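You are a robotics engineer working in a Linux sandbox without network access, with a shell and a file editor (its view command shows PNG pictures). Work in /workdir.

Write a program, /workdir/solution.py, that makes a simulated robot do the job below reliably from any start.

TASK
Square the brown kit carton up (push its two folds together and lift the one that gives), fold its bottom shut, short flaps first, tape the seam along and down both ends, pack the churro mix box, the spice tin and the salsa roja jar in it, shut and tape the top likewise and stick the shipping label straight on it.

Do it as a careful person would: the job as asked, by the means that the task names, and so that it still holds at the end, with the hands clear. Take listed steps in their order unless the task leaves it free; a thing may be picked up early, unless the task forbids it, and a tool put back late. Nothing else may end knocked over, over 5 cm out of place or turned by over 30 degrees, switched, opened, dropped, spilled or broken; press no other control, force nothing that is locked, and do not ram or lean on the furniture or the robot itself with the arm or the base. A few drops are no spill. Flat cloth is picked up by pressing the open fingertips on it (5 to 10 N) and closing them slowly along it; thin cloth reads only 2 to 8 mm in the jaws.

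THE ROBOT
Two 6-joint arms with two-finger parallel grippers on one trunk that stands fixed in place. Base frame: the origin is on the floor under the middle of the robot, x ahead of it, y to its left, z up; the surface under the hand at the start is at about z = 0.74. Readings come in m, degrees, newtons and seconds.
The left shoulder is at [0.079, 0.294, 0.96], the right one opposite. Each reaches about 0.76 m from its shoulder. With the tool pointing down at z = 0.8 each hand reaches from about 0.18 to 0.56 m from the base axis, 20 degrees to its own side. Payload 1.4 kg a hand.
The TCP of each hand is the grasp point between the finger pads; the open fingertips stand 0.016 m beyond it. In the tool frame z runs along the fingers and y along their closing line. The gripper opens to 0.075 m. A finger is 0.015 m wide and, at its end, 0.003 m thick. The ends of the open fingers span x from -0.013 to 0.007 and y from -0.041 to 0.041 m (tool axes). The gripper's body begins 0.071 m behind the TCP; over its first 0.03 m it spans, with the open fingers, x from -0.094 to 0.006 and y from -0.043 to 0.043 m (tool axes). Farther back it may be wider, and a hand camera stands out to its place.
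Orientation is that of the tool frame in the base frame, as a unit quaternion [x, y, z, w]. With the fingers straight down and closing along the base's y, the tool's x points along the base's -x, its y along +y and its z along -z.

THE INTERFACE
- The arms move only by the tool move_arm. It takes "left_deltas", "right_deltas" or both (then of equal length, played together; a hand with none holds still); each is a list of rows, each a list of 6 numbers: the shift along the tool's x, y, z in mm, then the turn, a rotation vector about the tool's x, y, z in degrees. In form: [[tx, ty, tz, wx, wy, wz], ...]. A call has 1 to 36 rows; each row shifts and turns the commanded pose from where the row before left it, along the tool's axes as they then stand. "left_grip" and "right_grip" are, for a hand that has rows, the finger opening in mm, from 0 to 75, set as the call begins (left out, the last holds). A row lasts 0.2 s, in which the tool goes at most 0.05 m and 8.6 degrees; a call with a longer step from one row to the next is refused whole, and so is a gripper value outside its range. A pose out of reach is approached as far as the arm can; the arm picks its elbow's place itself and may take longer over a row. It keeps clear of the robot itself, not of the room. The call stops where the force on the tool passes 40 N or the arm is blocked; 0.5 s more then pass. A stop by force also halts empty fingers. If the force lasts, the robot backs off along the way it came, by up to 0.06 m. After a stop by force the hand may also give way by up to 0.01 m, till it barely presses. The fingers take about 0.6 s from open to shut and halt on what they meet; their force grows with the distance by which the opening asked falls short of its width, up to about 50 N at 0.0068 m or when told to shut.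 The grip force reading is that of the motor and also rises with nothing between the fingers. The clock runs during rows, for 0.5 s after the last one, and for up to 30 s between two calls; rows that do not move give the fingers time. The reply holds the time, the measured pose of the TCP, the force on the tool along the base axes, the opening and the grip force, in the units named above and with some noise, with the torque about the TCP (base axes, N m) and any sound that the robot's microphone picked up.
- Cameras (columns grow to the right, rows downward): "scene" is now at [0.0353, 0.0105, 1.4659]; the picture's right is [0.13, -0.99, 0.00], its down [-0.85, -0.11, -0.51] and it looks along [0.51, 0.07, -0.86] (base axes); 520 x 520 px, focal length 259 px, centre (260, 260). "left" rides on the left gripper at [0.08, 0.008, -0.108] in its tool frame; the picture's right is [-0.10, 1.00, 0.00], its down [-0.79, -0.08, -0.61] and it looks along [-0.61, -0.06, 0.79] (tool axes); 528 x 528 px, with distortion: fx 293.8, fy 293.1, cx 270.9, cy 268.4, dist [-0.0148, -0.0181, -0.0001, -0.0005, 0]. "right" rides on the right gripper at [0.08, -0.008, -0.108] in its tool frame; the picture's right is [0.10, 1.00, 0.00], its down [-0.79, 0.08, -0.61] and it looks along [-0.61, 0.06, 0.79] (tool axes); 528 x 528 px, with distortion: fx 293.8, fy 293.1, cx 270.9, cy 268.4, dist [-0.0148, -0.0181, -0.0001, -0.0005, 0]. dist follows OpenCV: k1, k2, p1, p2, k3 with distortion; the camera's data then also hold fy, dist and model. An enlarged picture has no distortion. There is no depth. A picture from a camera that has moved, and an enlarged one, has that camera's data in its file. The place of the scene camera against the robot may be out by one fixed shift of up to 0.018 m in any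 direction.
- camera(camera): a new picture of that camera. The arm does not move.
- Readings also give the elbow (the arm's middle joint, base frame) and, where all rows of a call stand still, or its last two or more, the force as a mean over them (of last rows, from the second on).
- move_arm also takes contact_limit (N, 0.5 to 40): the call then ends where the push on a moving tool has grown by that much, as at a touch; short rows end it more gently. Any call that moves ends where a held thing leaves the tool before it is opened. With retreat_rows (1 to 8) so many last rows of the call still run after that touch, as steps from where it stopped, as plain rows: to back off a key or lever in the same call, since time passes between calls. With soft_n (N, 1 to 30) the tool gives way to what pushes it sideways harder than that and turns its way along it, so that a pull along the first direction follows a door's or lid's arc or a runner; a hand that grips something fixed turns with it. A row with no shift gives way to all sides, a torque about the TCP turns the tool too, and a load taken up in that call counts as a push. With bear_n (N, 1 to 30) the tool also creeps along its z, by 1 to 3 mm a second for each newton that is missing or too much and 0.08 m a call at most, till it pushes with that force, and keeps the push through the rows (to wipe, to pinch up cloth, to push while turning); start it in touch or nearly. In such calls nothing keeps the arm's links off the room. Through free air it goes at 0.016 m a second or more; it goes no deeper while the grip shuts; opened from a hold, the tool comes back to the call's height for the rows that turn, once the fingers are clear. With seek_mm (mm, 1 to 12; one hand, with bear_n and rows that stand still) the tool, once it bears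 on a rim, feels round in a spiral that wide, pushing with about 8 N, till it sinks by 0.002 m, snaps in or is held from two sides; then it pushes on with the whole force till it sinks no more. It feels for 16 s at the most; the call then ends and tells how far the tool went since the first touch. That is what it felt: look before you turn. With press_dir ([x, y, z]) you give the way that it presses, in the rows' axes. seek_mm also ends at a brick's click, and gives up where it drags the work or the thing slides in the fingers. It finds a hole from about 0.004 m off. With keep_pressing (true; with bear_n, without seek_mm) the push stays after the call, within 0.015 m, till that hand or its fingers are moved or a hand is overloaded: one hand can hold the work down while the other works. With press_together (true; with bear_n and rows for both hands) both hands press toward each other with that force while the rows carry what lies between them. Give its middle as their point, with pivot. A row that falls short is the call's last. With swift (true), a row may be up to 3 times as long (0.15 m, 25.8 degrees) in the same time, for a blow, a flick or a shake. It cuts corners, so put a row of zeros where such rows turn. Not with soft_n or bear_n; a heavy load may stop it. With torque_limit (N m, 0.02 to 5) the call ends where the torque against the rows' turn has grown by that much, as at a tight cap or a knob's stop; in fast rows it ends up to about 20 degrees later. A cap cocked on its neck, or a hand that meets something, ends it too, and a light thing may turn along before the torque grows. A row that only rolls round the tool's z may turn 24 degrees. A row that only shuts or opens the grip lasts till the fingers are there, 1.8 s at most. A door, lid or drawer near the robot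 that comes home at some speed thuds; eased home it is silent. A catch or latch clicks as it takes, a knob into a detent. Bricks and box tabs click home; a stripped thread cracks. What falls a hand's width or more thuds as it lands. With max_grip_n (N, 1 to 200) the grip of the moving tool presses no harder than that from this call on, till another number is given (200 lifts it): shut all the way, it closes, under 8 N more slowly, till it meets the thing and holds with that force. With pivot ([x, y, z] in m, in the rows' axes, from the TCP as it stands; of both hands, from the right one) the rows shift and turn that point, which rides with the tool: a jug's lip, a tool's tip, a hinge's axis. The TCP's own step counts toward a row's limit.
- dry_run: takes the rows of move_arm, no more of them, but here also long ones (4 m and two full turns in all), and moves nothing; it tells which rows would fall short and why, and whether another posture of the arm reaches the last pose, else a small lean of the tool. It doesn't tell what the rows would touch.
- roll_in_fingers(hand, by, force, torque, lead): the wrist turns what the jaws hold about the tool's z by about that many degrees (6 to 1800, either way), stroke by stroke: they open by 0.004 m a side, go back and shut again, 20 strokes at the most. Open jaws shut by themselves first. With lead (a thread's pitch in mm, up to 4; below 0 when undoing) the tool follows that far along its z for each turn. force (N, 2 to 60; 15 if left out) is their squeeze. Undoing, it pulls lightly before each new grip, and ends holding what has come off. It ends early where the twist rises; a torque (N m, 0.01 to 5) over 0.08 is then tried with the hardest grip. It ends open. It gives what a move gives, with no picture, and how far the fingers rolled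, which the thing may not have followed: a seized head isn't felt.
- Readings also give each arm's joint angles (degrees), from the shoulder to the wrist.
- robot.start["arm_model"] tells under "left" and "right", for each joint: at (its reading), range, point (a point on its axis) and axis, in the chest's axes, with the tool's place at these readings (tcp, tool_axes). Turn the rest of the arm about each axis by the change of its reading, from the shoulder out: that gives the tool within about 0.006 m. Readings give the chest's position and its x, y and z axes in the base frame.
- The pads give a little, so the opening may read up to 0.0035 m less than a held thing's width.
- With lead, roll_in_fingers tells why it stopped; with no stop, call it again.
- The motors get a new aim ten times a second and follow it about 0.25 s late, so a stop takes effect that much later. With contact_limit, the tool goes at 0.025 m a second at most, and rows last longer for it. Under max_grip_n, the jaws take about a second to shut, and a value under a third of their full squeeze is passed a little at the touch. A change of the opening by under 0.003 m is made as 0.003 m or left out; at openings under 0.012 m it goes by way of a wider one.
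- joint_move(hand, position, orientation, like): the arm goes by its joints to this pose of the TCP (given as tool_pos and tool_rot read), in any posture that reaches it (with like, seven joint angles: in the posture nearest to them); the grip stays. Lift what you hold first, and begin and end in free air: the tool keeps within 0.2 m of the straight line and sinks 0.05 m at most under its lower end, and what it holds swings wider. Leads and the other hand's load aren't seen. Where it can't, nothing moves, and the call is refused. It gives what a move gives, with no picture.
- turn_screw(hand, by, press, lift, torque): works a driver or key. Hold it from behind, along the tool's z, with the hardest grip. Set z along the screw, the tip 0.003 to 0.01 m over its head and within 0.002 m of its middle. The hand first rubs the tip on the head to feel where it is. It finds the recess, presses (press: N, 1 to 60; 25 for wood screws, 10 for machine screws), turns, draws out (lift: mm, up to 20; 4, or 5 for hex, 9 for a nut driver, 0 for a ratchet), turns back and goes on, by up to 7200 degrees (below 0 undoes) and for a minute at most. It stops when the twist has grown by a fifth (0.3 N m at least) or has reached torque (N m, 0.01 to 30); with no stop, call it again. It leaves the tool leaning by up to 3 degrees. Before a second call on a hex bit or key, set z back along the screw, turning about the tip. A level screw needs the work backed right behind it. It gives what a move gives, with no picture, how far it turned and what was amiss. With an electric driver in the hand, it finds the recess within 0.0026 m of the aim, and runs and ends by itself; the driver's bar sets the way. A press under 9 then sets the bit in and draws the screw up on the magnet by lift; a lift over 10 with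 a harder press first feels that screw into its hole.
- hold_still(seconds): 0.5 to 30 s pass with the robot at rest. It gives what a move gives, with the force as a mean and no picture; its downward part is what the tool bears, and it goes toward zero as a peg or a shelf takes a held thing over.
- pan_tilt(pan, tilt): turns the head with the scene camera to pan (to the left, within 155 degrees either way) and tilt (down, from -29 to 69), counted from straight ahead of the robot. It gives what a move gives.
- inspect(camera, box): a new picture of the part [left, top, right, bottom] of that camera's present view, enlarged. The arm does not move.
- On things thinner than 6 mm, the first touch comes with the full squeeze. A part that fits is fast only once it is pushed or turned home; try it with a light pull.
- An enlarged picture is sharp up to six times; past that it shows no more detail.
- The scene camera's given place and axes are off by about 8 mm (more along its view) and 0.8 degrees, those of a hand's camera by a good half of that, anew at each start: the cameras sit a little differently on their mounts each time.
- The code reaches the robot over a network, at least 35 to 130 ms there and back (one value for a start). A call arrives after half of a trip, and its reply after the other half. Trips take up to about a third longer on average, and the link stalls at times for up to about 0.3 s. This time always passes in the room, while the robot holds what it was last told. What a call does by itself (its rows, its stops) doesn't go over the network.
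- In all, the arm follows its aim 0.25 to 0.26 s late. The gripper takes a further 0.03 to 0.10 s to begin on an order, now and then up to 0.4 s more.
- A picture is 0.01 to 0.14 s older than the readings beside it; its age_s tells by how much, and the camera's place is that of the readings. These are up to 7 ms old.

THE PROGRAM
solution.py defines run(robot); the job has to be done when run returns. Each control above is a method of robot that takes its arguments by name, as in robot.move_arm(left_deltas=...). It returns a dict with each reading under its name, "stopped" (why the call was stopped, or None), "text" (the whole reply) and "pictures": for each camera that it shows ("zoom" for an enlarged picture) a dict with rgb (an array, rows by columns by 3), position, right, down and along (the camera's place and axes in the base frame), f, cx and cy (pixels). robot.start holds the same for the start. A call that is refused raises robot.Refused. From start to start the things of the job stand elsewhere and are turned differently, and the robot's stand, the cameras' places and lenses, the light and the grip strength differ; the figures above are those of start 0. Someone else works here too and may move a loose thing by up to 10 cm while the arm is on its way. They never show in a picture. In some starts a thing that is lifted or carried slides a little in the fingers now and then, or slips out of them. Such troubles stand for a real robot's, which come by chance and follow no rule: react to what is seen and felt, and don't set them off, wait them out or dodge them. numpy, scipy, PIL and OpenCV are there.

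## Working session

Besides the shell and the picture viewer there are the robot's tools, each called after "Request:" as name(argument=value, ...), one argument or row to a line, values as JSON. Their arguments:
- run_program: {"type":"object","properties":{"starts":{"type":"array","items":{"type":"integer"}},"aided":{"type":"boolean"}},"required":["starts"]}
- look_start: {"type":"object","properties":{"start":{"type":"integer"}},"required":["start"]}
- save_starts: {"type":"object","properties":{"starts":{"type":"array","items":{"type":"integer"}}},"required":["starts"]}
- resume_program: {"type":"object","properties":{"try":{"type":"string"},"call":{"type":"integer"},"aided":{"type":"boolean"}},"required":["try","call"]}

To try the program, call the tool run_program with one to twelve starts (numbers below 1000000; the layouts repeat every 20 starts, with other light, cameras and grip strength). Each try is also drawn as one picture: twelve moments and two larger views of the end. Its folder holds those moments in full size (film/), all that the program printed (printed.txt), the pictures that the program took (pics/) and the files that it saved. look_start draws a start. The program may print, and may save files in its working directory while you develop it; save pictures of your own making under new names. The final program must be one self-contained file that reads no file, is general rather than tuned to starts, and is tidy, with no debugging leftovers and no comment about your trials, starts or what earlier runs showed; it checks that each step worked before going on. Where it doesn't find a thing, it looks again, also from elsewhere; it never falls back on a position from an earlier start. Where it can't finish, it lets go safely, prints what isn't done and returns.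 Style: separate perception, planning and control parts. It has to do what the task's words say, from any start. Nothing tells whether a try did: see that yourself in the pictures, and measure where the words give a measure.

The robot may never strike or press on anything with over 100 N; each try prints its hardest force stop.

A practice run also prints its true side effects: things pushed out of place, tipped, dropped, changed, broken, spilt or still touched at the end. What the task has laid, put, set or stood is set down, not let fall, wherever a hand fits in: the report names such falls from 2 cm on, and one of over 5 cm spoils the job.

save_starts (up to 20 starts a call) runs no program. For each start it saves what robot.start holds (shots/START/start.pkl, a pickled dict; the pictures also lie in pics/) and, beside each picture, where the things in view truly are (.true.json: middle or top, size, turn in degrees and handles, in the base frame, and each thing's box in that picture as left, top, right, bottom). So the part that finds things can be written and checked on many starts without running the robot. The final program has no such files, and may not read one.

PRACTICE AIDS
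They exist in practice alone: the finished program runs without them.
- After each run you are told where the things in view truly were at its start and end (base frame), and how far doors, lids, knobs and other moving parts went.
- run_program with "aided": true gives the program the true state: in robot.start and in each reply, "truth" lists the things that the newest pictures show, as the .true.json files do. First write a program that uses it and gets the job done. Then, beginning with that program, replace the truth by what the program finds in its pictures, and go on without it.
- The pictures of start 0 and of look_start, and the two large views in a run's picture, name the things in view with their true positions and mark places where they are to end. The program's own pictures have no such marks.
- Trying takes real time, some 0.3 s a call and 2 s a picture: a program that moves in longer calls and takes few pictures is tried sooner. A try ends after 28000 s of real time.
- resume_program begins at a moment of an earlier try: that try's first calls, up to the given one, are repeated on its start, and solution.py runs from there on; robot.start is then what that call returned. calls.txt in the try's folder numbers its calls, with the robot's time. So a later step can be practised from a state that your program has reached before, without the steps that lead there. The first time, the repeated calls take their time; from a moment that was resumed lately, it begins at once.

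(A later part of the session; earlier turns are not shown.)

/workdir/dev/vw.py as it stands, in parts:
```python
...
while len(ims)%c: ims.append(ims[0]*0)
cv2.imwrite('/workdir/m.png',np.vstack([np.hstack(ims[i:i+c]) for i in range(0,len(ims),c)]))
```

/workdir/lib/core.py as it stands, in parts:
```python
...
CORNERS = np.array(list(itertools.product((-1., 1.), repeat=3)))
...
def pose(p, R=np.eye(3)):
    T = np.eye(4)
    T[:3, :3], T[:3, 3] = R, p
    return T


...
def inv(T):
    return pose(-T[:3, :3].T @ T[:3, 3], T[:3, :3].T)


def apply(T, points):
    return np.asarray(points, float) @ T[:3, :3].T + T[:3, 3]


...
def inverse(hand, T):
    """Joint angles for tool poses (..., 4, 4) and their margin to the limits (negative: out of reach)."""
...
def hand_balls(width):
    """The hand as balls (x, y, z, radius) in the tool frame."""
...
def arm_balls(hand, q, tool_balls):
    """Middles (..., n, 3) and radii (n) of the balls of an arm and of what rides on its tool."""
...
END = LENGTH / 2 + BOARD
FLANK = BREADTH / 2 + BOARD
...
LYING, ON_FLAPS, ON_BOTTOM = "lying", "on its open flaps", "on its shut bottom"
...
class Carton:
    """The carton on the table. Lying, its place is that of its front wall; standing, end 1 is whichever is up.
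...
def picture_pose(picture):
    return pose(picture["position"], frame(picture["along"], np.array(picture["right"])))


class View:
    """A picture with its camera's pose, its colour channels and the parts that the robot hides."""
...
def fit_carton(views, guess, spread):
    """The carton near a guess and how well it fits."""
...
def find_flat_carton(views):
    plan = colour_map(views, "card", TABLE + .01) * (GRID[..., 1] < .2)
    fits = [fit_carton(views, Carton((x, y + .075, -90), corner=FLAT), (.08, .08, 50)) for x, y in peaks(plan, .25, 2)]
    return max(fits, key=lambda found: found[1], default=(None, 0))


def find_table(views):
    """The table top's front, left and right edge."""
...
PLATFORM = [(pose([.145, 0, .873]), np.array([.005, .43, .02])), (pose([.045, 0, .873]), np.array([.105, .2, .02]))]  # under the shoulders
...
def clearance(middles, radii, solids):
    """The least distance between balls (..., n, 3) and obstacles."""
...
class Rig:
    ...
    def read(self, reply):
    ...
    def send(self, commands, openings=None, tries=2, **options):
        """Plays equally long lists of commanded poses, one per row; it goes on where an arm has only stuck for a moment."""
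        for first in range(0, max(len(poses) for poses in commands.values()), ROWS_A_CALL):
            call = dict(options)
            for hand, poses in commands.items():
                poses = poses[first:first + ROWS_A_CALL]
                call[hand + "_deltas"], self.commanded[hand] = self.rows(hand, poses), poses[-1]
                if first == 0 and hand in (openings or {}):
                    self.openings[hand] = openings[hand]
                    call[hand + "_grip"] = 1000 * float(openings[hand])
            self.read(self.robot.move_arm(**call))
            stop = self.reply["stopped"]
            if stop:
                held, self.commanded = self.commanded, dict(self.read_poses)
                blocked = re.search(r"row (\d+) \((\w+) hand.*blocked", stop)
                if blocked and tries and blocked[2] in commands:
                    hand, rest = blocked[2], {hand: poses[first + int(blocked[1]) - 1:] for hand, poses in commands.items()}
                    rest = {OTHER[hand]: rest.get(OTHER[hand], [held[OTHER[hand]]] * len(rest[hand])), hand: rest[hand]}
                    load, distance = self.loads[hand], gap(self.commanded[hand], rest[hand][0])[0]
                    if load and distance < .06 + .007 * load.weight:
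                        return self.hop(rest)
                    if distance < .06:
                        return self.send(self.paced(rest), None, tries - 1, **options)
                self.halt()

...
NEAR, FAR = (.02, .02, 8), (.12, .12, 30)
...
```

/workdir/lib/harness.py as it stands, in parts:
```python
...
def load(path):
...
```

```bash
cd /workdir; cat > /tmp/mont.py <<'EOF'
import sys,cv2,numpy as np,glob
d=sys.argv[1];names=sys.argv[2:];S=330 if len(names)>6 else 430
ims=[]
for n in names:
    p=(glob.glob(f'/workdir/runs/{d}/pics/{n}*.png')+glob.glob(f'/workdir/runs/{d}/film/{n}*.png')+glob.glob(f'/workdir/runs/{d}/{n}*.png'))[0]
    im=cv2.imread(p);k=S/max(im.shape[:2]);im=cv2.resize(im,None,fx=k,fy=k,interpolation=cv2.INTER_AREA);o=np.zeros((S,S,3),np.uint8);o[:im.shape[0],:im.shape[1]]=im[:S,:S]
    cv2.putText(o,p.split('/')[-1][:-4],(4,16),0,.55,(0,255,255),2);ims.append(o)
c=4 if len(names)>6 else 3;ims+=[0*ims[0]]*(-len(ims)%c)
cv2.imwrite('/workdir/m.png',np.vstack([np.hstack(ims[k:k+c]) for k in range(0,len(ims),c)]))
EOF
python /tmp/mont.py 070_start71 107_right 114_right 209_zoom 213_right 217_right 221_right 233_right 240_right 250_right 275_right 10_368 283_zoom; python - <<'EOF'
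import sys,json; sys.path.insert(0,'/workdir/lib')
from core import *
np.set_printoptions(precision=3,suppress=True,linewidth=200)
import pickle
s=pickle.load(open('/workdir/shots/0/start.pkl','rb'))
M=inv(pose(s['right_tool_pos'],Rotation.from_quat(s['right_tool_rot']).as_matrix()))@picture_pose(s['pictures']['right'])
for n in (100,107,114,213,217,221,233,236,240,244,250,275):
    j=json.load(open(f'/workdir/runs/070_start71/pics/{n}_right.json'));T=picture_pose(j)@inv(M)
    print(n,T[:3,3],T[:3,2],inverse(RIGHT,T)[0].round(0),clearance(*arm_balls(RIGHT,inverse(RIGHT,T)[0],hand_balls(.03)),PLATFORM).round(3))
EOF
```

```text
100 [ 0.461 -0.628  0.845] [ 0.563 -0.05  -0.825] [-42.  41.  83.  28.  70. -42.] 0.044
107 [ 0.512 -0.62   0.834] [ 0.578 -0.042 -0.815] [-38.  49.  72.  29.  71. -38.] 0.043
114 [ 0.52  -0.564  0.839] [ 0.422  0.3   -0.855] [-34.  55.  56.  57.  61. -80.] 0.042
213 [ 0.277 -0.257  1.072] [ 0.621  0.379 -0.686] [-19. -34. 119.  61.  56.  29.] 0.041
217 [ 0.273 -0.255  1.073] [ 0.626  0.379 -0.682] [-19. -35. 120.  61.  56.  29.] 0.041
221 [ 0.545 -0.538  0.855] [ 0.071 -0.09  -0.993] [-30.  61.  41.  72.  92. 103.] 0.042
233 [ 0.569 -0.569  0.819] [ 0.143 -0.119 -0.982] [-32.  70.  34.  66.  92. 103.] 0.041
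236 [ 0.565 -0.567  0.809] [ 0.121 -0.105 -0.987] [-32.  71.  33.  67.  91. 103.] 0.039
240 [ 0.566 -0.572  0.821] [ 0.141 -0.124 -0.982] [-32.  69.  34.  66.  92. 103.] 0.041
244 [ 0.566 -0.571  0.817] [ 0.137 -0.123 -0.983] [-32.  69.  35.  66.  92. 103.] 0.041
250 [ 0.565 -0.57   0.812] [ 0.134 -0.125 -0.983] [-32.  69.  36.  65.  92. 103.] 0.041
275 [ 0.573 -0.577  0.824] [ 0.162 -0.149 -0.975] [-32.  70.  33.  65.  92. 103.] 0.041
```

View /workdir/m.png

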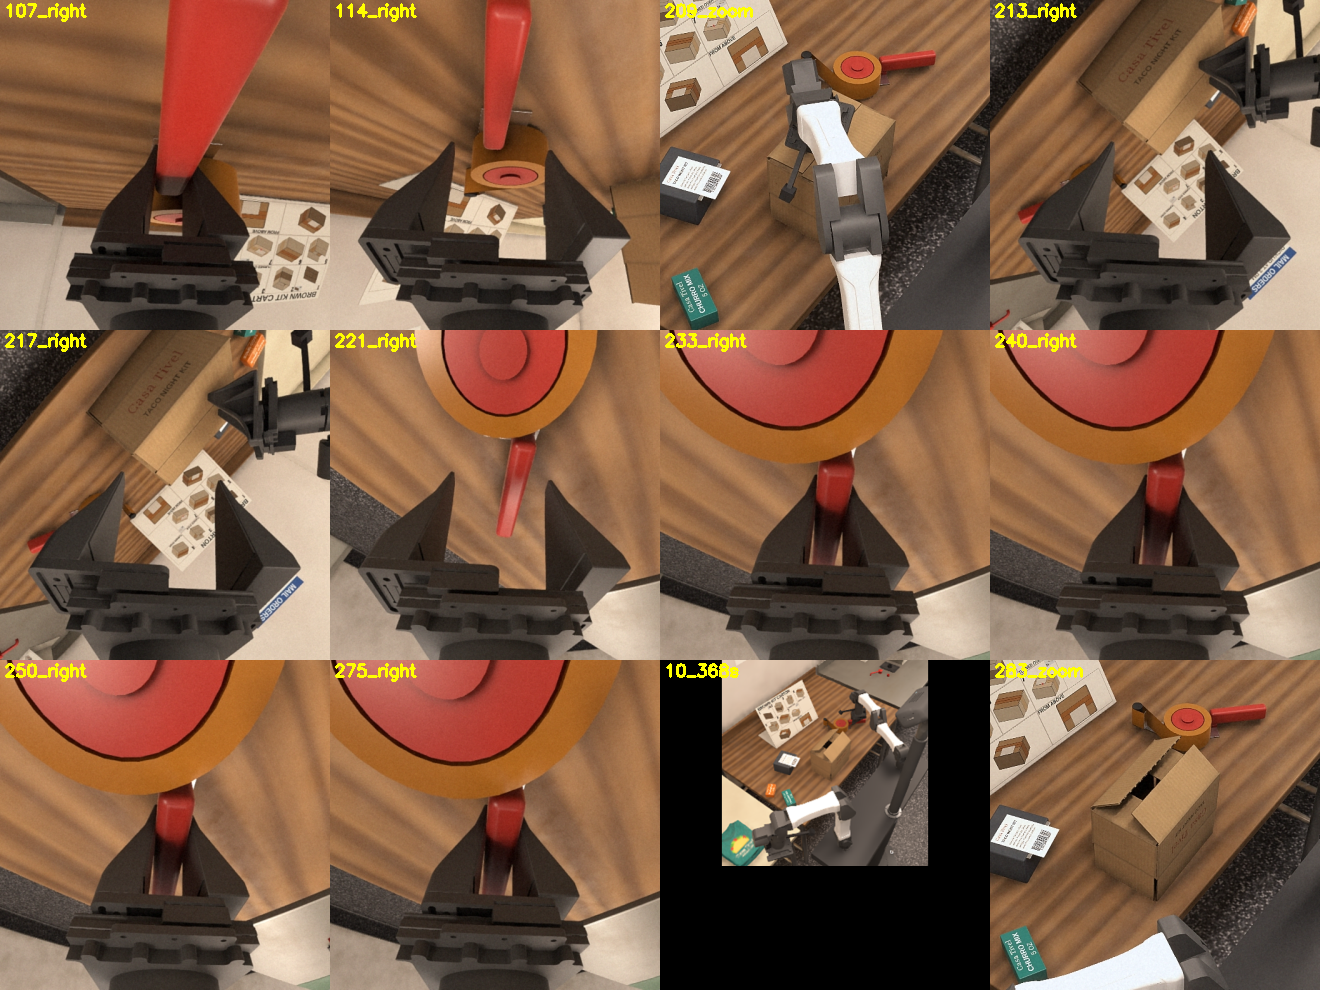

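```bash
cd /workdir; ls runs/070_start65/pics/*.png | xargs -n1 basename | tr '\n' ' '; ls runs/070_start65/film; sed -n 95,175p runs/070_start65/calls.txt | sed 's/move_arm/m/' | tr '\n' ';'; echo; ls runs/070_start62/pics/*.png | xargs -n1 basename | tr '\n' ' '; ls runs/070_start62/film
```

```text
000_left.png 000_right.png 000_scene.png 002_scene.png 004_zoom.png 005_zoom.png 006_zoom.png 009_left.png 010_right.png 012_left.png 013_right.png 015_left.png 016_right.png 019_left.png 020_right.png 022_left.png 023_right.png 028_left.png 031_zoom.png 032_zoom.png 033_zoom.png 036_left.png 048_left.png 052_left.png 063_left.png 067_left.png 077_left.png 081_zoom.png 085_zoom.png 089_zoom.png 099_zoom.png 104_zoom.png 111_zoom.png 118_right.png 123_right.png 129_right.png 134_zoom.png 142_zoom.png 144_zoom.png 152_zoom.png 154_zoom.png 159_right.png 164_left.png 167_zoom.png 168_zoom.png 172_right.png 176_left.png 179_zoom.png 190_zoom.png 192_zoom.png 196_right.png 202_left.png 205_zoom.png 212_zoom.png 213_zoom.png 217_right.png 222_left.png 225_zoom.png 233_zoom.png 234_zoom.png 237_right.png 243_left.png 246_zoom.png 253_zoom.png 254_zoom.png 258_right.png 263_left.png 266_zoom.png 274_zoom.png 275_zoom.png 278_right.png 283_left.png 287_zoom.png 294_zoom.png 295_zoom.png 298_right.png 304_left.png 307_zoom.png 316_right.png 318_zoom.png 319_zoom.png 320_zoom.png 326_right.png 332_right.png 334_zoom.png 335_zoom.png 336_zoom.png 00_0s.png
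01_21s.png
02_78s.png
03_97s.png
04_127s.png
05_152s.png
06_192s.png
07_230s.png
08_289s.png
09_341s.png
10_424s.png
11_492s.png
95 182.7 s m;96 184.9 s m;97 185.8 s joint_move;98 186.8 s hold_still;99 186.9 s camera;100 188.7 s m;101 190.1 s m;102 191.8 s m;103 191.9 s camera;104 194.4 s m;105 195.8 s m;106 196.6 s m;107 198.0 s m;108 199.0 s m;109 199.1 s camera;110 201.5 s m;111 204.9 s m;112 205.7 s joint_move;113 205.8 s inspect;114 208.2 s m;115 209.7 s m;116 214.3 s m;117 215.9 s m;118 217.3 s m;119 218.6 s m;120 218.6 s inspect;121 221.5 s m;122 221.6 s inspect;123 223.7 s m;124 225.1 s m;125 229.8 s m;126 231.4 s m;127 232.8 s m;128 234.0 s m;129 234.1 s inspect;130 237.2 s m;131 237.3 s inspect;132 239.8 s m;133 241.8 s m;134 242.9 s hold_still;135 243.0 s camera;136 245.9 s m;137 247.1 s m;138 249.1 s m;139 250.1 s hold_still;140 250.2 s camera;141 251.9 s m;142 254.0 s m;143 254.1 s inspect;144 255.1 s inspect;145 258.2 s m;146 259.3 s hold_still;147 259.4 s camera;148 262.3 s m;149 264.4 s m;150 265.5 s hold_still;151 265.6 s camera;152 268.1 s m;153 270.1 s m;154 270.2 s inspect;155 273.0 s m;156 274.0 s m;157 275.2 s m;158 276.3 s m;159 277.3 s m;160 278.1 s m;161 286.7 s hold_still;162 289.1 s m;163 289.2 s inspect;164 292.2 s m;165 292.3 s inspect;166 294.5 s m;167 296.6 s m;168 297.6 s hold_still;169 297.7 s camera;170 300.5 s m;171 302.1 s m;172 304.1 s m;173 305.1 s hold_still;174 305.2 s camera;175 307.2 s m;
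000_left.png 000_right.png 000_scene.png 002_scene.png 004_zoom.png 005_zoom.png 006_zoom.png 009_left.png 010_right.png 012_left.png 013_right.png 015_left.png 016_right.png 019_left.png 020_right.png 022_left.png 023_right.png 028_left.png 039_left.png 043_left.png 054_left.png 058_left.png 069_left.png 073_zoom.png 077_zoom.png 080_zoom.png 091_zoom.png 096_zoom.png 103_zoom.png 109_right.png 113_right.png 120_right.png 123_zoom.png 131_zoom.png 135_zoom.png 143_zoom.png 146_zoom.png 157_zoom.png 161_zoom.png 168_zoom.png 171_zoom.png 190_zoom.png 194_zoom.png 200_zoom.png 204_zoom.png 243_zoom.png 248_right.png 251_right.png 256_right.png 257_zoom.png 296_right.png 304_right.png 306_zoom.png 307_zoom.png 310_zoom.png 315_zoom.png 320_zoom.png 326_zoom.png 328_zoom.png 334_zoom.png 336_zoom.png 343_zoom.png 348_left.png 352_zoom.png 354_zoom.png 365_left.png 369_zoom.png 371_zoom.png 382_left.png 386_zoom.png 388_zoom.png 398_zoom.png 405_zoom.png 408_zoom.png 416_zoom.png 419_zoom.png 429_zoom.png 434_zoom.png 440_zoom.png 443_zoom.png 495_zoom.png 499_zoom.png 503_zoom.png 506_zoom.png 518_zoom.png 550_zoom.png 553_zoom.png 565_zoom.png 596_zoom.png 600_zoom.png 611_zoom.png 643_zoom.png 646_zoom.png 657_zoom.png 682_zoom.png 685_zoom.png 697_zoom.png 729_zoom.png 732_zoom.png 744_zoom.png 779_right.png 783_right.png 789_right.png 00_0s.png
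01_66s.png
02_92s.png
03_134s.png
04_194s.png
05_268s.png
06_332s.png
07_461s.png
08_632s.png
09_830s.png
10_921s.png
11_1062s.png
```

View /workdir/runs/070_start65/film.png

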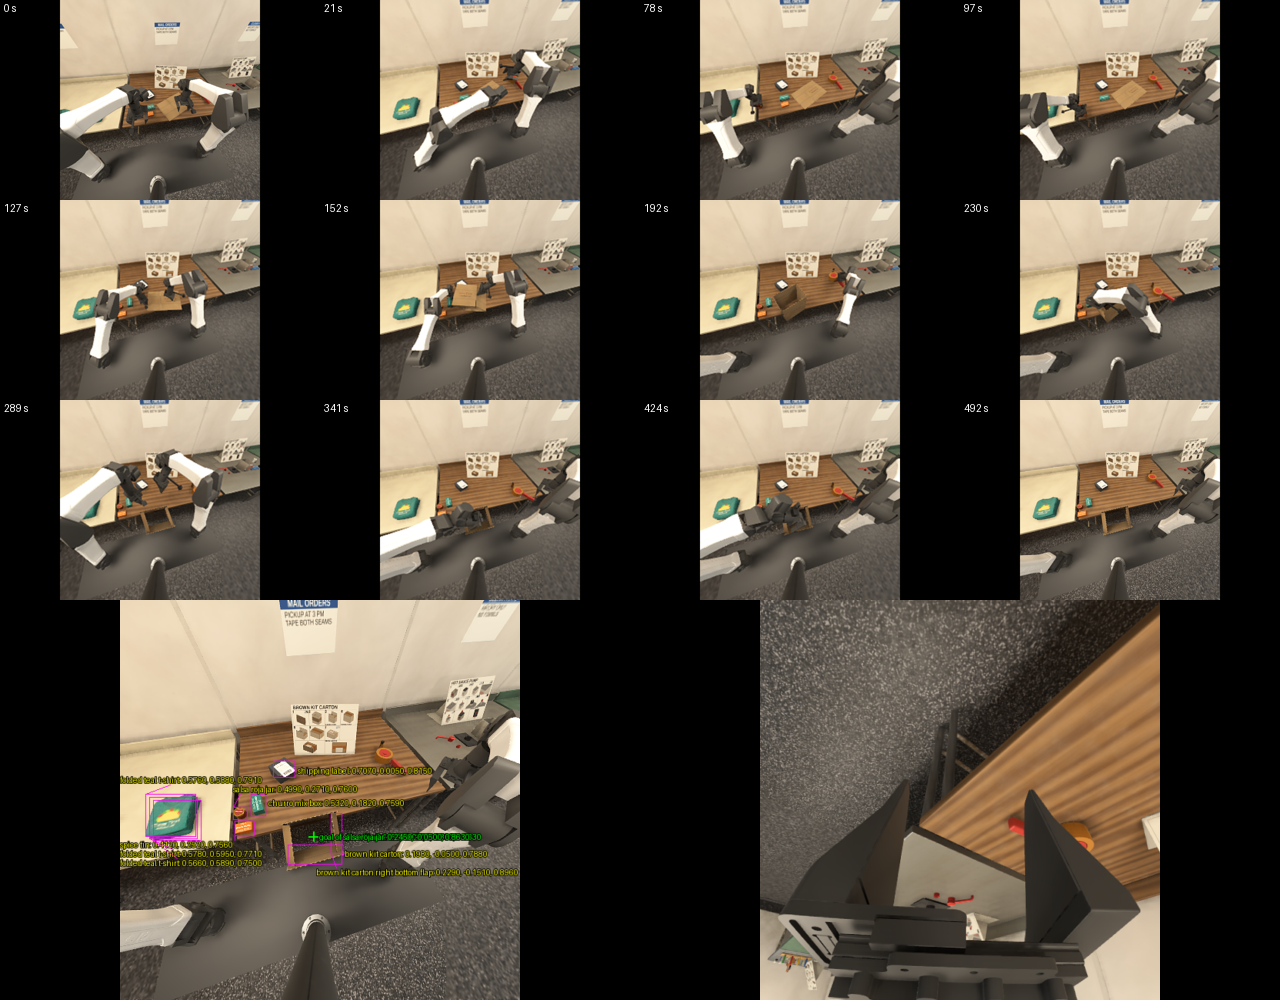

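```bash
cd /workdir; python /tmp/mont.py 070_start65 099_zoom 104_zoom 111_zoom 134_zoom 142_zoom 144_zoom 07_230 152_zoom 154_zoom 159_right 164_left 167_zoom; grep -n "def plan_creasing" -A32 src/54_carton.py; cat src/58_places.py
```

```text
304:def plan_creasing(carton, wall, solids):
305-    """Bending a flap in between the jaws, which unlike a push cannot set a loose carton askew."""
306-    plans = []
307-    for deepest in (54, 50, 45):
308-        bends = -np.array([0, .33 * deepest, .66 * deepest, deepest, CREASED])
309-        plan, score = plan_flap_grip(carton, 1, wall, np.array([carton.T] * len(bends)), bends, solids)
310-        plans.append((plan, score + (deepest - 47) / 10 * (score > -9)))
311-    return max(plans, key=lambda plan: plan[1])
312-
313-
314-def plan_overbending(carton, solids):
315-    """Each hand bends its creased short flap far past level with its shut fingers, which may lie along it at last."""
316-    steps = [(0, .058), (30, .058), (58, .056), (85, .052), (108, .052), (128, .055), (152, .058)]
317-    boards = [sheets(carton.but(short=max(angle, CREASED)).faces()) for angle, _ in steps[:-2]]
318-    boards += 2 * [sheets(carton.faces()[[0, 2, 5, 9]])]
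319-    styles = np.array(list(itertools.product(range(0, 24, 4), (-20, -10, 0, 10, 20), (-20, -10, 0, 10, 20))))
320-    strokes, scores, pushes = {}, {}, {}
321-    for hand in HANDS:
322-        axes = np.array([carton.lid[:3, :3] @ rot(X, roll) @ rot(Y, -SIDE[hand] * lean) @ frame(-Z, heading(yaw - 90))
323-                         for lean, yaw, roll in styles])
324-        strokes[hand], pushes[hand], off, _ = against_flap(carton, hand, steps, axes[:, None], -.036)
325-        passing = clearance(*arm_balls(hand, inverse(hand, strokes[hand][:, -2])[0], hand_balls(0)), sheets(carton.faces()[[5]]))
326-        merits = np.minimum(touching(hand, strokes[hand], boards, solids), passing / .015)
327-        scores[hand] = graded(merits, np.abs(styles - [8, 0, 0]) @ [.01, .005, .008] + 60 * np.maximum(off[:, -1] - .004, 0))
328-    poses, score = pick_pair(strokes, scores, dict.fromkeys(HANDS, hand_balls(0)), .02)
329-    return (poses, pushes), score
330-
331-
332-ALONG_SEAM = {LEFT: -.055, RIGHT: .015}  # where each hand works on the long flaps
333-PLOUGHING = 0, 18, 36, 54, 66, 78, 90  # the angles through which a long flap is folded
334-RADII = {LEFT: (.06, .056, .054, .055, .056, .055, .053), RIGHT: (.06, .056, .054, .052, .053, .054, .052)}  # of the fingertips meanwhile
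335-AHEAD = {LEFT: (0,) * 7, RIGHT: (0, 0, 0, .007, .007, .005, 0)}  # of the aims, for the slack that the stiffest part of the fold takes up
336-STRAYING = {LEFT: (4, 4, 4, 4, 4, 3, 2), RIGHT: (4, 4, 4, 3, 1.6, 1.5, 1.3)}  # the most force with which they keep to these


# ======================================================================================
# Planning: where on the table each part of the job is done
# ======================================================================================

DRIFT = np.array([-.003, .018, -1])  # of the carton's place as it is squared


def plan_with(plan, *arguments, solids, gun):
    """A plan that keeps off the gun if it can."""
    result, score = plan(*arguments, solids + gun)
    return result if score > .1 else plan(*arguments, solids)[0]


def squaring_sweep(carton, styles):
    return Swept([(hand, poses, 0) for hand, poses in squaring_strokes(carton.but(corner=FLAT), styles).items()])


def standing_sweep(lying, goal, solids, gun):
    hand, poses = plan_with(plan_standing, lying, goal, solids=solids, gun=gun)
    return Swept([(hand, poses, LEADING_GAP)], [lying, goal, lying.but(place=goal.place)])


def laying_sweep(start, lying, solids, gun):
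    poses, lengthwise, width = plan_with(plan_turning, start, lying, -90, solids=solids, gun=gun)
    return Swept([(hand, [shifted(T, -SIDE[hand] * off * along) for T, along in zip(poses[hand], lengthwise) for off in (0, .03)],
                   width * (hand == LEFT)) for hand in HANDS], [start, lying])


class Places:
    """The carton's places for each part of the job, and what is swept over before and after the bottom is taped."""

    def __init__(self, flat, table, solids, gun):
        front, self.flat = table[0], flat.place
        self.taping = np.array([max(.445, front + .105), -.14, -87])
        self.labelling = np.array(list(itertools.product({max(x, front + .105) for x in (.38, .41, .445)}, (-.24, -.19, -.14, -.075), (-88, -74))))
        packings = [Carton((x, y, -90), ON_BOTTOM) for y in (-.035, -.06, -.01) for x in {max(x, front + .1) for x in (.4, .37)}]
        self.packing = max(packings, key=lambda carton: 5 * roominess(carton) + carton.place[0] / 100
                           + min(clearance(surface_points(carton.faces()), 0, solids[1:]), .055)).place
        self.folding = [self.taping, self.taping + [-.01, .005, 3], *(np.array([self.packing[0], y, yaw]) for y, yaw in ((-.1, -80), (-.1, -70), (-.16, -75)))]

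        def turning_over(place):
            lying = Carton(place, short=90, long=90)
            scores = plan_turning(lying.but(stance=ON_FLAPS), lying, -90, solids)[1], self.upright(lying, solids)[1]
            return min(*scores, .4) - 3 * lying.off(self.taping)

        shifts = [(0, 0, 0), (0, -.015, -5), (0, .015, -1), (0, -.05, -5), (-.03, -.05, -7), (-.03, -.08, -11), (0, -.085, -9)]
        self.turning = max((np.maximum(self.taping + shift, [front + .1, -1, -180]) for shift in shifts), key=turning_over)

        def ranked(places, obstacles, cost):
            plans = [(score - 1.5 * flat.off(place) - .1 * (flat.off(place) > 0) - cost(place), np.array(place), styles, score)
                     for place, (styles, score) in zip(places, plan_squaring(places, table, obstacles))]
            return sorted(plans, key=lambda plan: -plan[0])

        def unwieldy(place):
            return -1.2 * np.mean([np.clip(self.upright(Carton(place + DRIFT + shift), solids)[1], -2.5, .4) for shift in (0, [-.012, 0, 4])])

        def cramped(place):
            return 22 * max(.443 - place[0] + .0033 * (place[2] + 95), 0) + 4 * max(place[1] + .08, 0)

        grid = itertools.product(np.arange(.37, .51, .03), np.arange(-.26, .02, .03), (-108, -102, -95, -88))
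        best = ranked([flat.place, *grid], solids, cramped)[:16]
        costs = {tuple(plan[1]): unwieldy(plan[1]) for plan in best}
        plans = ranked(list(costs), solids, lambda place: costs[place] + .4) + ranked(list(costs), solids + gun, costs.get)
        rank, self.squaring, styles, self.squaring_score = max(plans, key=lambda plan: plan[0])
        if rank < -5:
            raise Failure("there is no place to square the carton")
        self.early = Swept(cartons=[flat.but(place=place) for place in sliding_way(flat, self.squaring, solids)])
        self.early += squaring_sweep(Carton(self.squaring), styles)
        lying = Carton(self.squaring + DRIFT)
        self.early += standing_sweep(lying, self.upright(lying, solids)[0], solids, gun) + Swept(cartons=[Carton(self.taping, ON_FLAPS)])
        self.late = self.turning_over_sweep(solids, [])

    def upright(self, lying, solids):
        """Where best to stand the lying carton on its far end, and the score for that."""
        others = [(self.packing[0], y, yaw) for y, yaw in ((-.1, -80), (-.04, -78), (-.1, -70), (-.16, -75), (-.05, -68))]
        plans = []
        for place in [self.taping if lying.loose else self.packing, *others]:
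            goal = Carton(place, ON_FLAPS if lying.loose else ON_BOTTOM)
            plans.append((goal, plan_standing(lying, goal, solids)[1] - .15 * bool(plans)))
            if plans[-1][1] > .55:
                break
        return max(plans, key=lambda plan: plan[1])

    def turning_over_sweep(self, solids, gun):
        lying = Carton(self.turning, short=90, long=90)
        return (laying_sweep(lying.but(stance=ON_FLAPS), lying, solids, gun) + standing_sweep(lying, self.upright(lying, solids)[0], solids, gun)
                + Swept(cartons=[Carton(self.packing, ON_BOTTOM)]))
```

View /workdir/m.png

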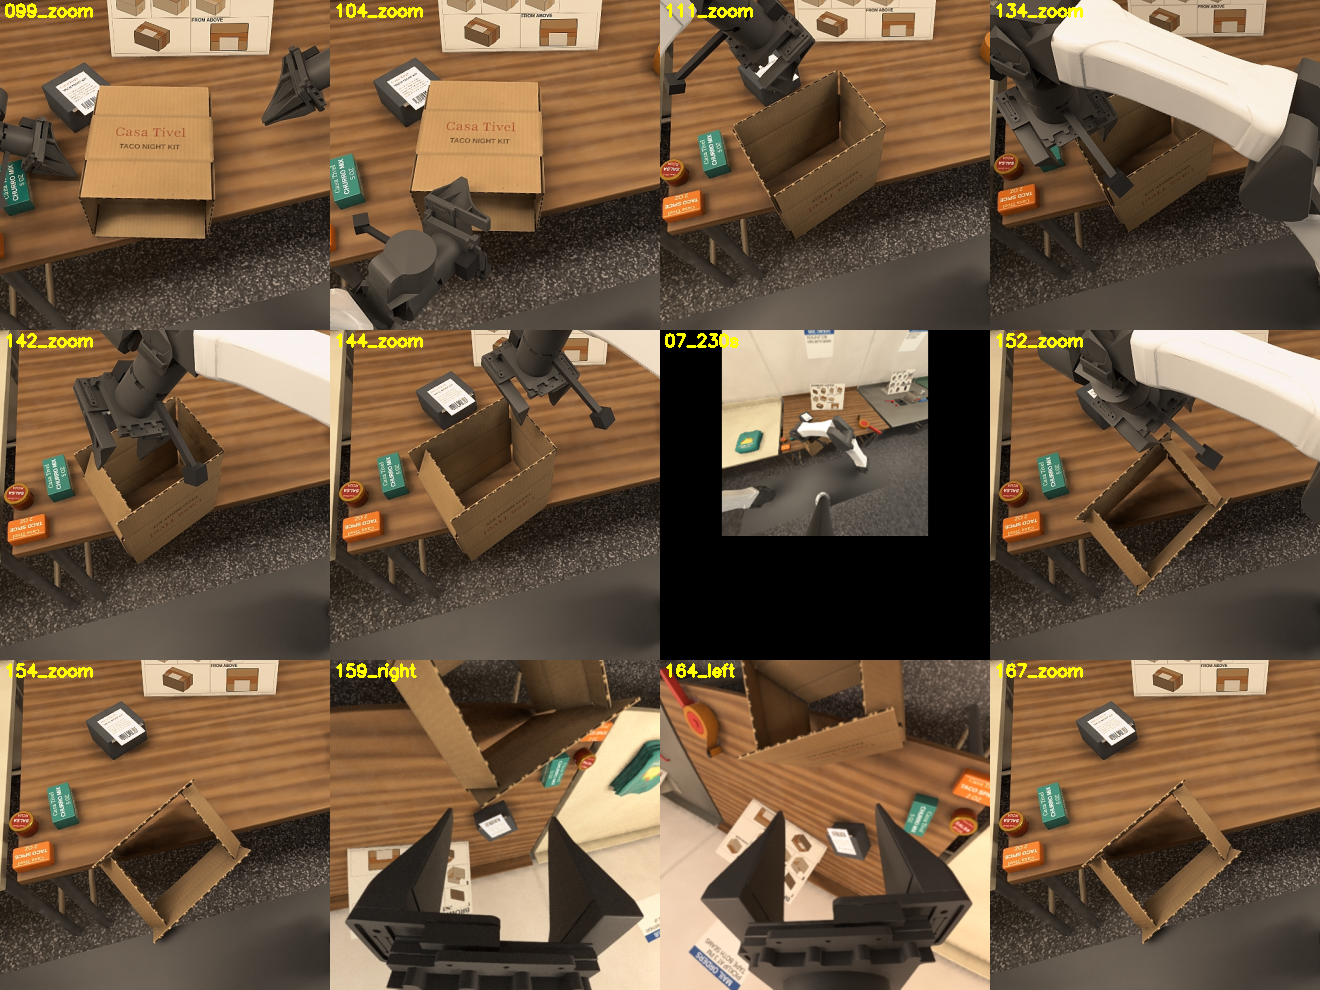

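```bash
cd /workdir; cat > /tmp/pv.py <<'EOF'
import sys,json,glob; sys.path.insert(0,'/workdir/lib')
from core import *
np.set_printoptions(precision=3,suppress=True,linewidth=200)
def pic(run,n):
    p=glob.glob(f'/workdir/runs/{run}/pics/{n}*.png')[0];j=json.load(open(p[:-3]+'json'));j['rgb']=cv2.imread(p)[...,::-1].copy()
    return View('scene' if 'zoom' in p or 'scene' in p else p.split('_')[-1][:-4],j,picture_pose(j))
EOF
python - <<'EOF'
exec(open('/tmp/pv.py').read())
r='070_start65';V=[pic(r,n) for n in('004','005','006')];t=find_table(V);print(t, find_flat_carton(V)[0].place)
for n in('111','142','144'):
    c,f=fit_carton([pic(r,n)],Carton((.44,-.05,-68),ON_FLAPS,short=[0 if n=='111' else 25,0]),FAR);print(n,c.place,c.corner,f,apply(c.ground,CORNERS[::2]*[END,FLANK,0])[:,0].min())
EOF
python /tmp/mont.py 070_start62 354 365 371 388 398 405 416 419 429 434 440 443; grep -n "def plan_standing" -B48 -A22 src/54_carton.py
```

```text
(np.float64(0.29500000000000015), np.float64(0.3300000000000012), np.float64(-0.8949999999999999)) [  0.526  -0.206 -64.925]
111 [  0.4    -0.034 -70.413] 90.80908505537901 0.46153846153846156 0.2880791075966014
142 [  0.396  -0.026 -69.821] 89.35034459027361 0.34545454545454546 0.2832656066072135
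144 [  0.398  -0.027 -68.693] 90.56502982449035 0.43873517786561267 0.2833417948894148
193-        middle = start.T[:3, 3] + (goal.T[:3, 3] - start.T[:3, 3]) * t
194-        R = rot(Z, place[2] - start.place[2]) @ start.T[:3, :3] @ rot(X, angle * t)
195-        path.append(pose([*middle[:2], TABLE + lift - (corners @ R[2]).min()], R))
196-    return np.array(path + [pose(goal.T[:3, 3], path[-1][:3, :3])])
197-
198-
199-LEADING_GAP = .07  # of the fingers round a flap
200-
201-
202-def plan_flap_grip(carton, end, wall, path, bends, solids):
203-    """A hand that holds a flap, bent out by these angles along the carton's path: its poses, then those to come from and to leave to."""
204-    side = rot(Y, 180 - 90 * WALLS.index(wall))
205-    crease = side @ ([0, end * LONG_HINGE, (BREADTH + BOARD) / 2] if wall in LONG else [0, end * SHORT_HINGE, (LENGTH + BOARD) / 2])
206-    flaps = path @ np.array([pose(crease, side @ rot(X, end * bend)) for bend in bends])
207-    styles = np.array(list(itertools.product((0, -.022, .022, -.04, .04), (.042, .053, .064), range(-60, 61, 10), (-1, 1))))
208-    grips = np.array([pose([along, end * out, 0], rot(Z, lean) @ frame(-end * Y, sign * X)) for along, out, lean, sign in styles])
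209-    balls = hand_balls(LEADING_GAP)
210-    flap = solid(np.eye(4), [LENGTH if wall in LONG else BREADTH, 2 * FLAP, 0])
211-    fitting = clearance(np.array([apply(grip, balls[:, :3]) for grip in grips]), balls[:, 3], [flap]) > .007
212-    styles, grips = styles[fitting], grips[fitting]
213-    strokes = approached(flaps @ grips[:, None], .06 * end * np.array([path[0, :3, 1], flaps[-1, :3, 1]]), (0, -1))
214-    others = sheets(np.delete(carton.faces(), 4 + 2 * WALLS.index(wall) + (end > 0), 0))
215-    boards = [[(T @ inv(carton.T) @ board, half) for board, half in others] for T in (*path, path[0], path[-1])]
216-    plans = []
217-    for hand in HANDS:
218-        merits = np.minimum(*(touching(hand, strokes[:, steps], [boards[k] for k in steps], solids, width, .01)
219-                              for steps, width in (([0, -3, -2, -1], LEADING_GAP), (range(1, len(path) - 1), BOARD))))
220-        crossing = np.maximum(-SIDE[hand] * apply_all(strokes[:, 0], -.2 * Z)[:, 1], 0)
221-        poses, score = pick(strokes, merits, np.abs(styles - [0, .042, 0, 0]) @ [6, 8, .003, 0] + 4 * crossing + .3 * (wall in SHORT))
222-        plans.append(((hand, poses), score))
223-    return max(plans, key=lambda plan: plan[1])
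224-
225-
226-def plan_leading(start, goal, solids):
227-    """Sliding the carton by one of the flaps that stand out."""
228-    path = turning_path(start, goal, 0, .002)
229-    if start.stance == LYING:
230-        flaps = itertools.product([-1] * (not start.base) + [1] * bool(start.long.max() < 20), ("back", *SHORT))
231-    else:
232-        flaps = [(1, wall) for wall, angle in zip(LONG, start.long) if angle < 20]
233-    return max((plan_flap_grip(start, *flap, path, np.zeros(len(path)), solids) for flap in flaps),
234-               key=lambda plan: plan[1], default=(None, -9))
235-
236-
237-STANDING = np.array([(0, 0, 0), (20, 3, .004), (40, 0, .016), (60, 4, .018), (78, 7, .012), (78, 7, 0), (90, -4, 0)])  # roll, flap's bend, lift
238-FIRST_BENDS = (18, 0), (26, 4), (34, 10)  # of the flap as it is taken, and how much of that stays
239-
240-
241:def plan_standing(lying, goal, solids):
242-    """Rolling the carton up by the upper flap of its near end; its far lower edge is set down first."""
243-    corners = apply(inv(lying.T), lying.faces().reshape(-1, 3))
244-    edge = np.array([0, corners[:, 1].max(), -FLANK])
245-    upright = pose(goal.T[:3, 3], goal.ground[:3, :3] @ rot(X, -90))
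246-    path = []
247-    for roll, _, lift in STANDING:
248-        t = min(roll / STANDING[-2, 0], 1)
249-        R = rot(Z, t * (goal.place[2] - lying.place[2])) @ lying.T[:3, :3] @ rot(X, -roll)
250-        path.append(placed(R, edge, apply(lying.T, edge) * (1 - t) + apply(upright, edge) * t + lift * Z))
251-    for bend, lasting in FIRST_BENDS:
252-        plan, score = plan_flap_grip(lying, -1, "back", np.array(path), np.r_[bend, STANDING[1:, 1] + lasting], solids)
253-        if score > -9:
254-            return plan, score - .6 * (lasting > 0) - .07 * lasting
255-    return plan, score
256-
257-
258-TURNING_GAPS = .07, .055, .04  # of the left fingers
259-
260-
261-def plan_turning(start, goal, angle, solids):
262-    """For a carton with a shut end: the left hand's two fingertips turn it, the right hand's one is its pivot."""
263-    path = turning_path(start, goal, angle, .015 if angle else .003)
```

View /workdir/m.png

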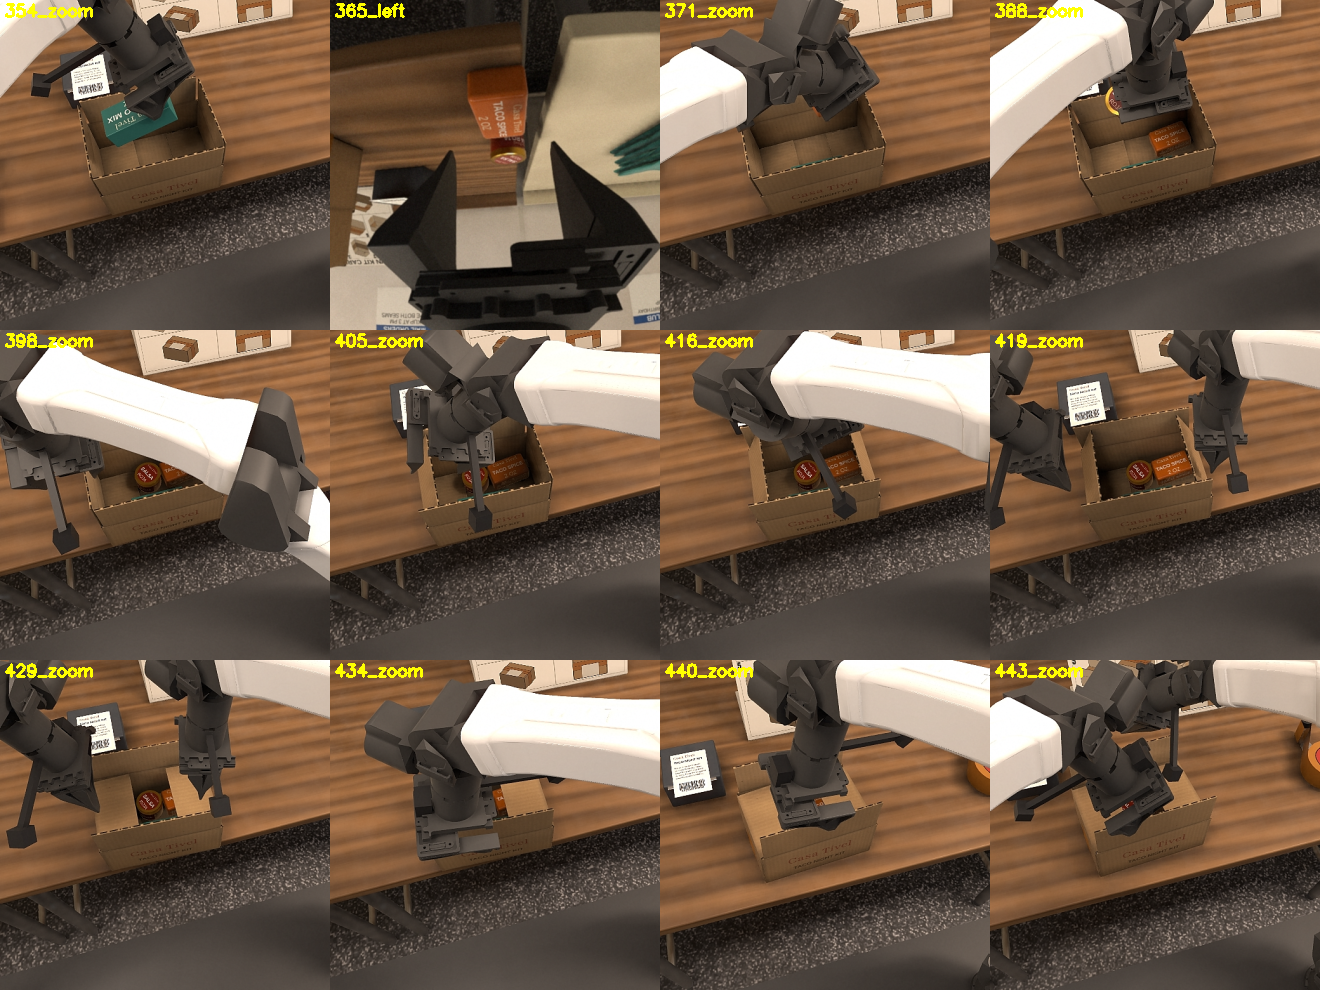

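```bash
cd /workdir; python /tmp/mont.py 070_start62 495 499 503 506 518 550 553 565 596 646 09_830 10_921; sed -n 408,475p runs/070_start62/calls.txt | sed 's/move_arm/m/' | tr '\n' ';'; sed -n 336,390p src/54_carton.py
```

```text
408 651.4 s dry_run;409 652.4 s m;410 652.5 s dry_run;411 653.5 s m;412 653.7 s dry_run;413 654.4 s m;414 654.5 s dry_run;415 655.9 s m;416 656.0 s dry_run;417 657.0 s m;418 657.1 s dry_run;419 657.9 s m;420 658.0 s dry_run;421 659.2 s m;422 660.6 s m;423 661.6 s m;424 664.6 s m;425 665.4 s m;426 666.6 s m;427 667.6 s m;428 668.6 s m;429 669.4 s m;430 670.4 s m;431 671.1 s m;432 671.9 s m;433 672.7 s m;434 673.5 s m;435 674.3 s m;436 675.1 s m;437 675.9 s m;438 676.7 s m;439 677.5 s m;440 678.3 s m;441 679.1 s m;442 679.9 s m;443 680.7 s m;444 682.0 s m;445 683.2 s m;446 684.4 s m;447 685.6 s m;448 686.8 s m;449 688.0 s m;450 691.1 s m;451 691.1 s inspect;452 696.4 s m;453 703.9 s m;454 704.0 s inspect;455 706.4 s m;456 707.8 s m;457 709.4 s m;458 709.6 s inspect;459 712.5 s m;460 719.2 s m;461 719.4 s inspect;462 721.0 s m;463 722.3 s m;464 723.3 s m;465 724.5 s m;466 725.5 s m;467 726.5 s m;468 727.3 s m;469 728.5 s m;470 729.5 s m;471 730.3 s m;472 731.6 s m;473 731.7 s inspect;474 733.0 s m;475 734.1 s m;STRAYING = {LEFT: (4, 4, 4, 4, 4, 3, 2), RIGHT: (4, 4, 4, 3, 1.6, 1.5, 1.3)}  # the most force with which they keep to these
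GRIPPING_GAP, HOLDING_GAP = .06, .042  # of the left fingers round the near flap, and on both flaps
PINNING, BACKING = 19., 4.5  # the forces that hold the flaps down, and the carton against a push
SPREADING = 10, 11, 13, PINNING
SPRUNG = 50  # the angle to which a shut long flap springs back


def ploughs(carton, hand, axes):
    """Strokes, with the poses to come from, in which the shut fingers' side bears steeply on a long flap's edge; and their pushes."""
    strokes, _, _, pushes = against_flap(carton, LONG[hand == LEFT], list(zip(PLOUGHING, RADII[hand])), axes, ALONG_SEAM[hand])
    return approached(strokes, -.025 * pushes[:, :1]), pushes


def plan_long_flaps(carton, solids):
    """The right hand ploughs the far flap down while the left grips the near one, and pins it while the left ploughs the near one
    down, twists on the spot and spreads its fingers over both."""
    R, count = carton.lid[:3, :3], len(PLOUGHING)

    def boards(far, near):
        return sheets(carton.but(short=90, long=np.minimum([far, near], 90)).faces())

    def awkward(pushes, best, span):
        return np.abs(np.degrees(np.arcsin(-pushes[:, :3, 2])) - best).max(1) / span

    def weak(hand, poses):
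        return 5 * (1 - strained(hand, poses, -PINNING * Z)[1])

    def steady(strokes, *forces):
        return np.broadcast_to(forces, (len(strokes), len(forces), 3))

    pins = attitudes(cone(unit([-.5, .1, -1]), (0, 12, 24)), range(0, 360, 20))
    axes = np.concatenate([R @ np.array([rot(X, roll * share) for share in (1, 1, 1, 1, .8, .3, 0)]) @ pins[:, None] for roll in (15, 30, 36, 42)])
    right, pushes = ploughs(carton, RIGHT, axes)
    usable = awkward(pushes, 58, 15) < 1
    right, pushes = right[usable], pushes[usable]
    merits = touching(RIGHT, right, [boards(angle + 25, 0) for angle in PLOUGHING] + [boards(0, 0)], solids)
    swinging = sheets([carton.but(long=angle).faces()[9] for angle in (30, 45)])
    passing = clearance(*arm_balls(RIGHT, inverse(RIGHT, right[:, count - 1])[0], hand_balls(0)), swinging)
    merits = np.minimum(merits, (passing - .014) / .018)
    scores = {RIGHT: graded(merits, awkward(pushes, 58, 15) + 1 + right[:, count - 1, 2, 2] + weak(RIGHT, right[:, count - 1]))}
    forces = {RIGHT: np.concatenate([10 * pushes, steady(right, 0 * Z, *[R @ [0, -BACKING, -PINNING]] * count, *[-PINNING * Z] * 5)], 1)}

    styles = np.array(list(itertools.product((10, 20, 28, 36, 45), (-10, 0, 10, 20), (-60, -90), (0, 10, 20))))
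    leans = np.array([rot(Y, -lean) @ frame(-Z, -X) for lean in styles[:, 0]])
    holds = np.array([rot(Z, yaw) for yaw in styles[:, 1]]) @ leans

    def twisted(share, least=0):
        return np.array([R @ rot(X, max(roll * share, least)) @ hold @ rot(Z, twist * share) for hold, (_, _, twist, roll) in zip(holds, styles)])[:, None]

    left, pushes = ploughs(carton, LEFT, twisted(1))
    grip, normal = on_flap(carton, "back", 0, .048, ALONG_SEAM[LEFT])
    spot = on_flap(carton, "back", 90, RADII[LEFT][-1], ALONG_SEAM[LEFT])[0][None]
    left = np.concatenate([left, at_tips(twisted(.5, 8), spot), at_tips(twisted(0, 8), spot),
                           *(at_tips(twisted(0, roll), spot, fingertip(HOLDING_GAP, -1)) for roll in (8, 0)),
                           approached(at_tips(R @ leans[:, None], grip[None] + BOARD / 2 * normal, 0 * Z), .055 * Z)], 1)
```

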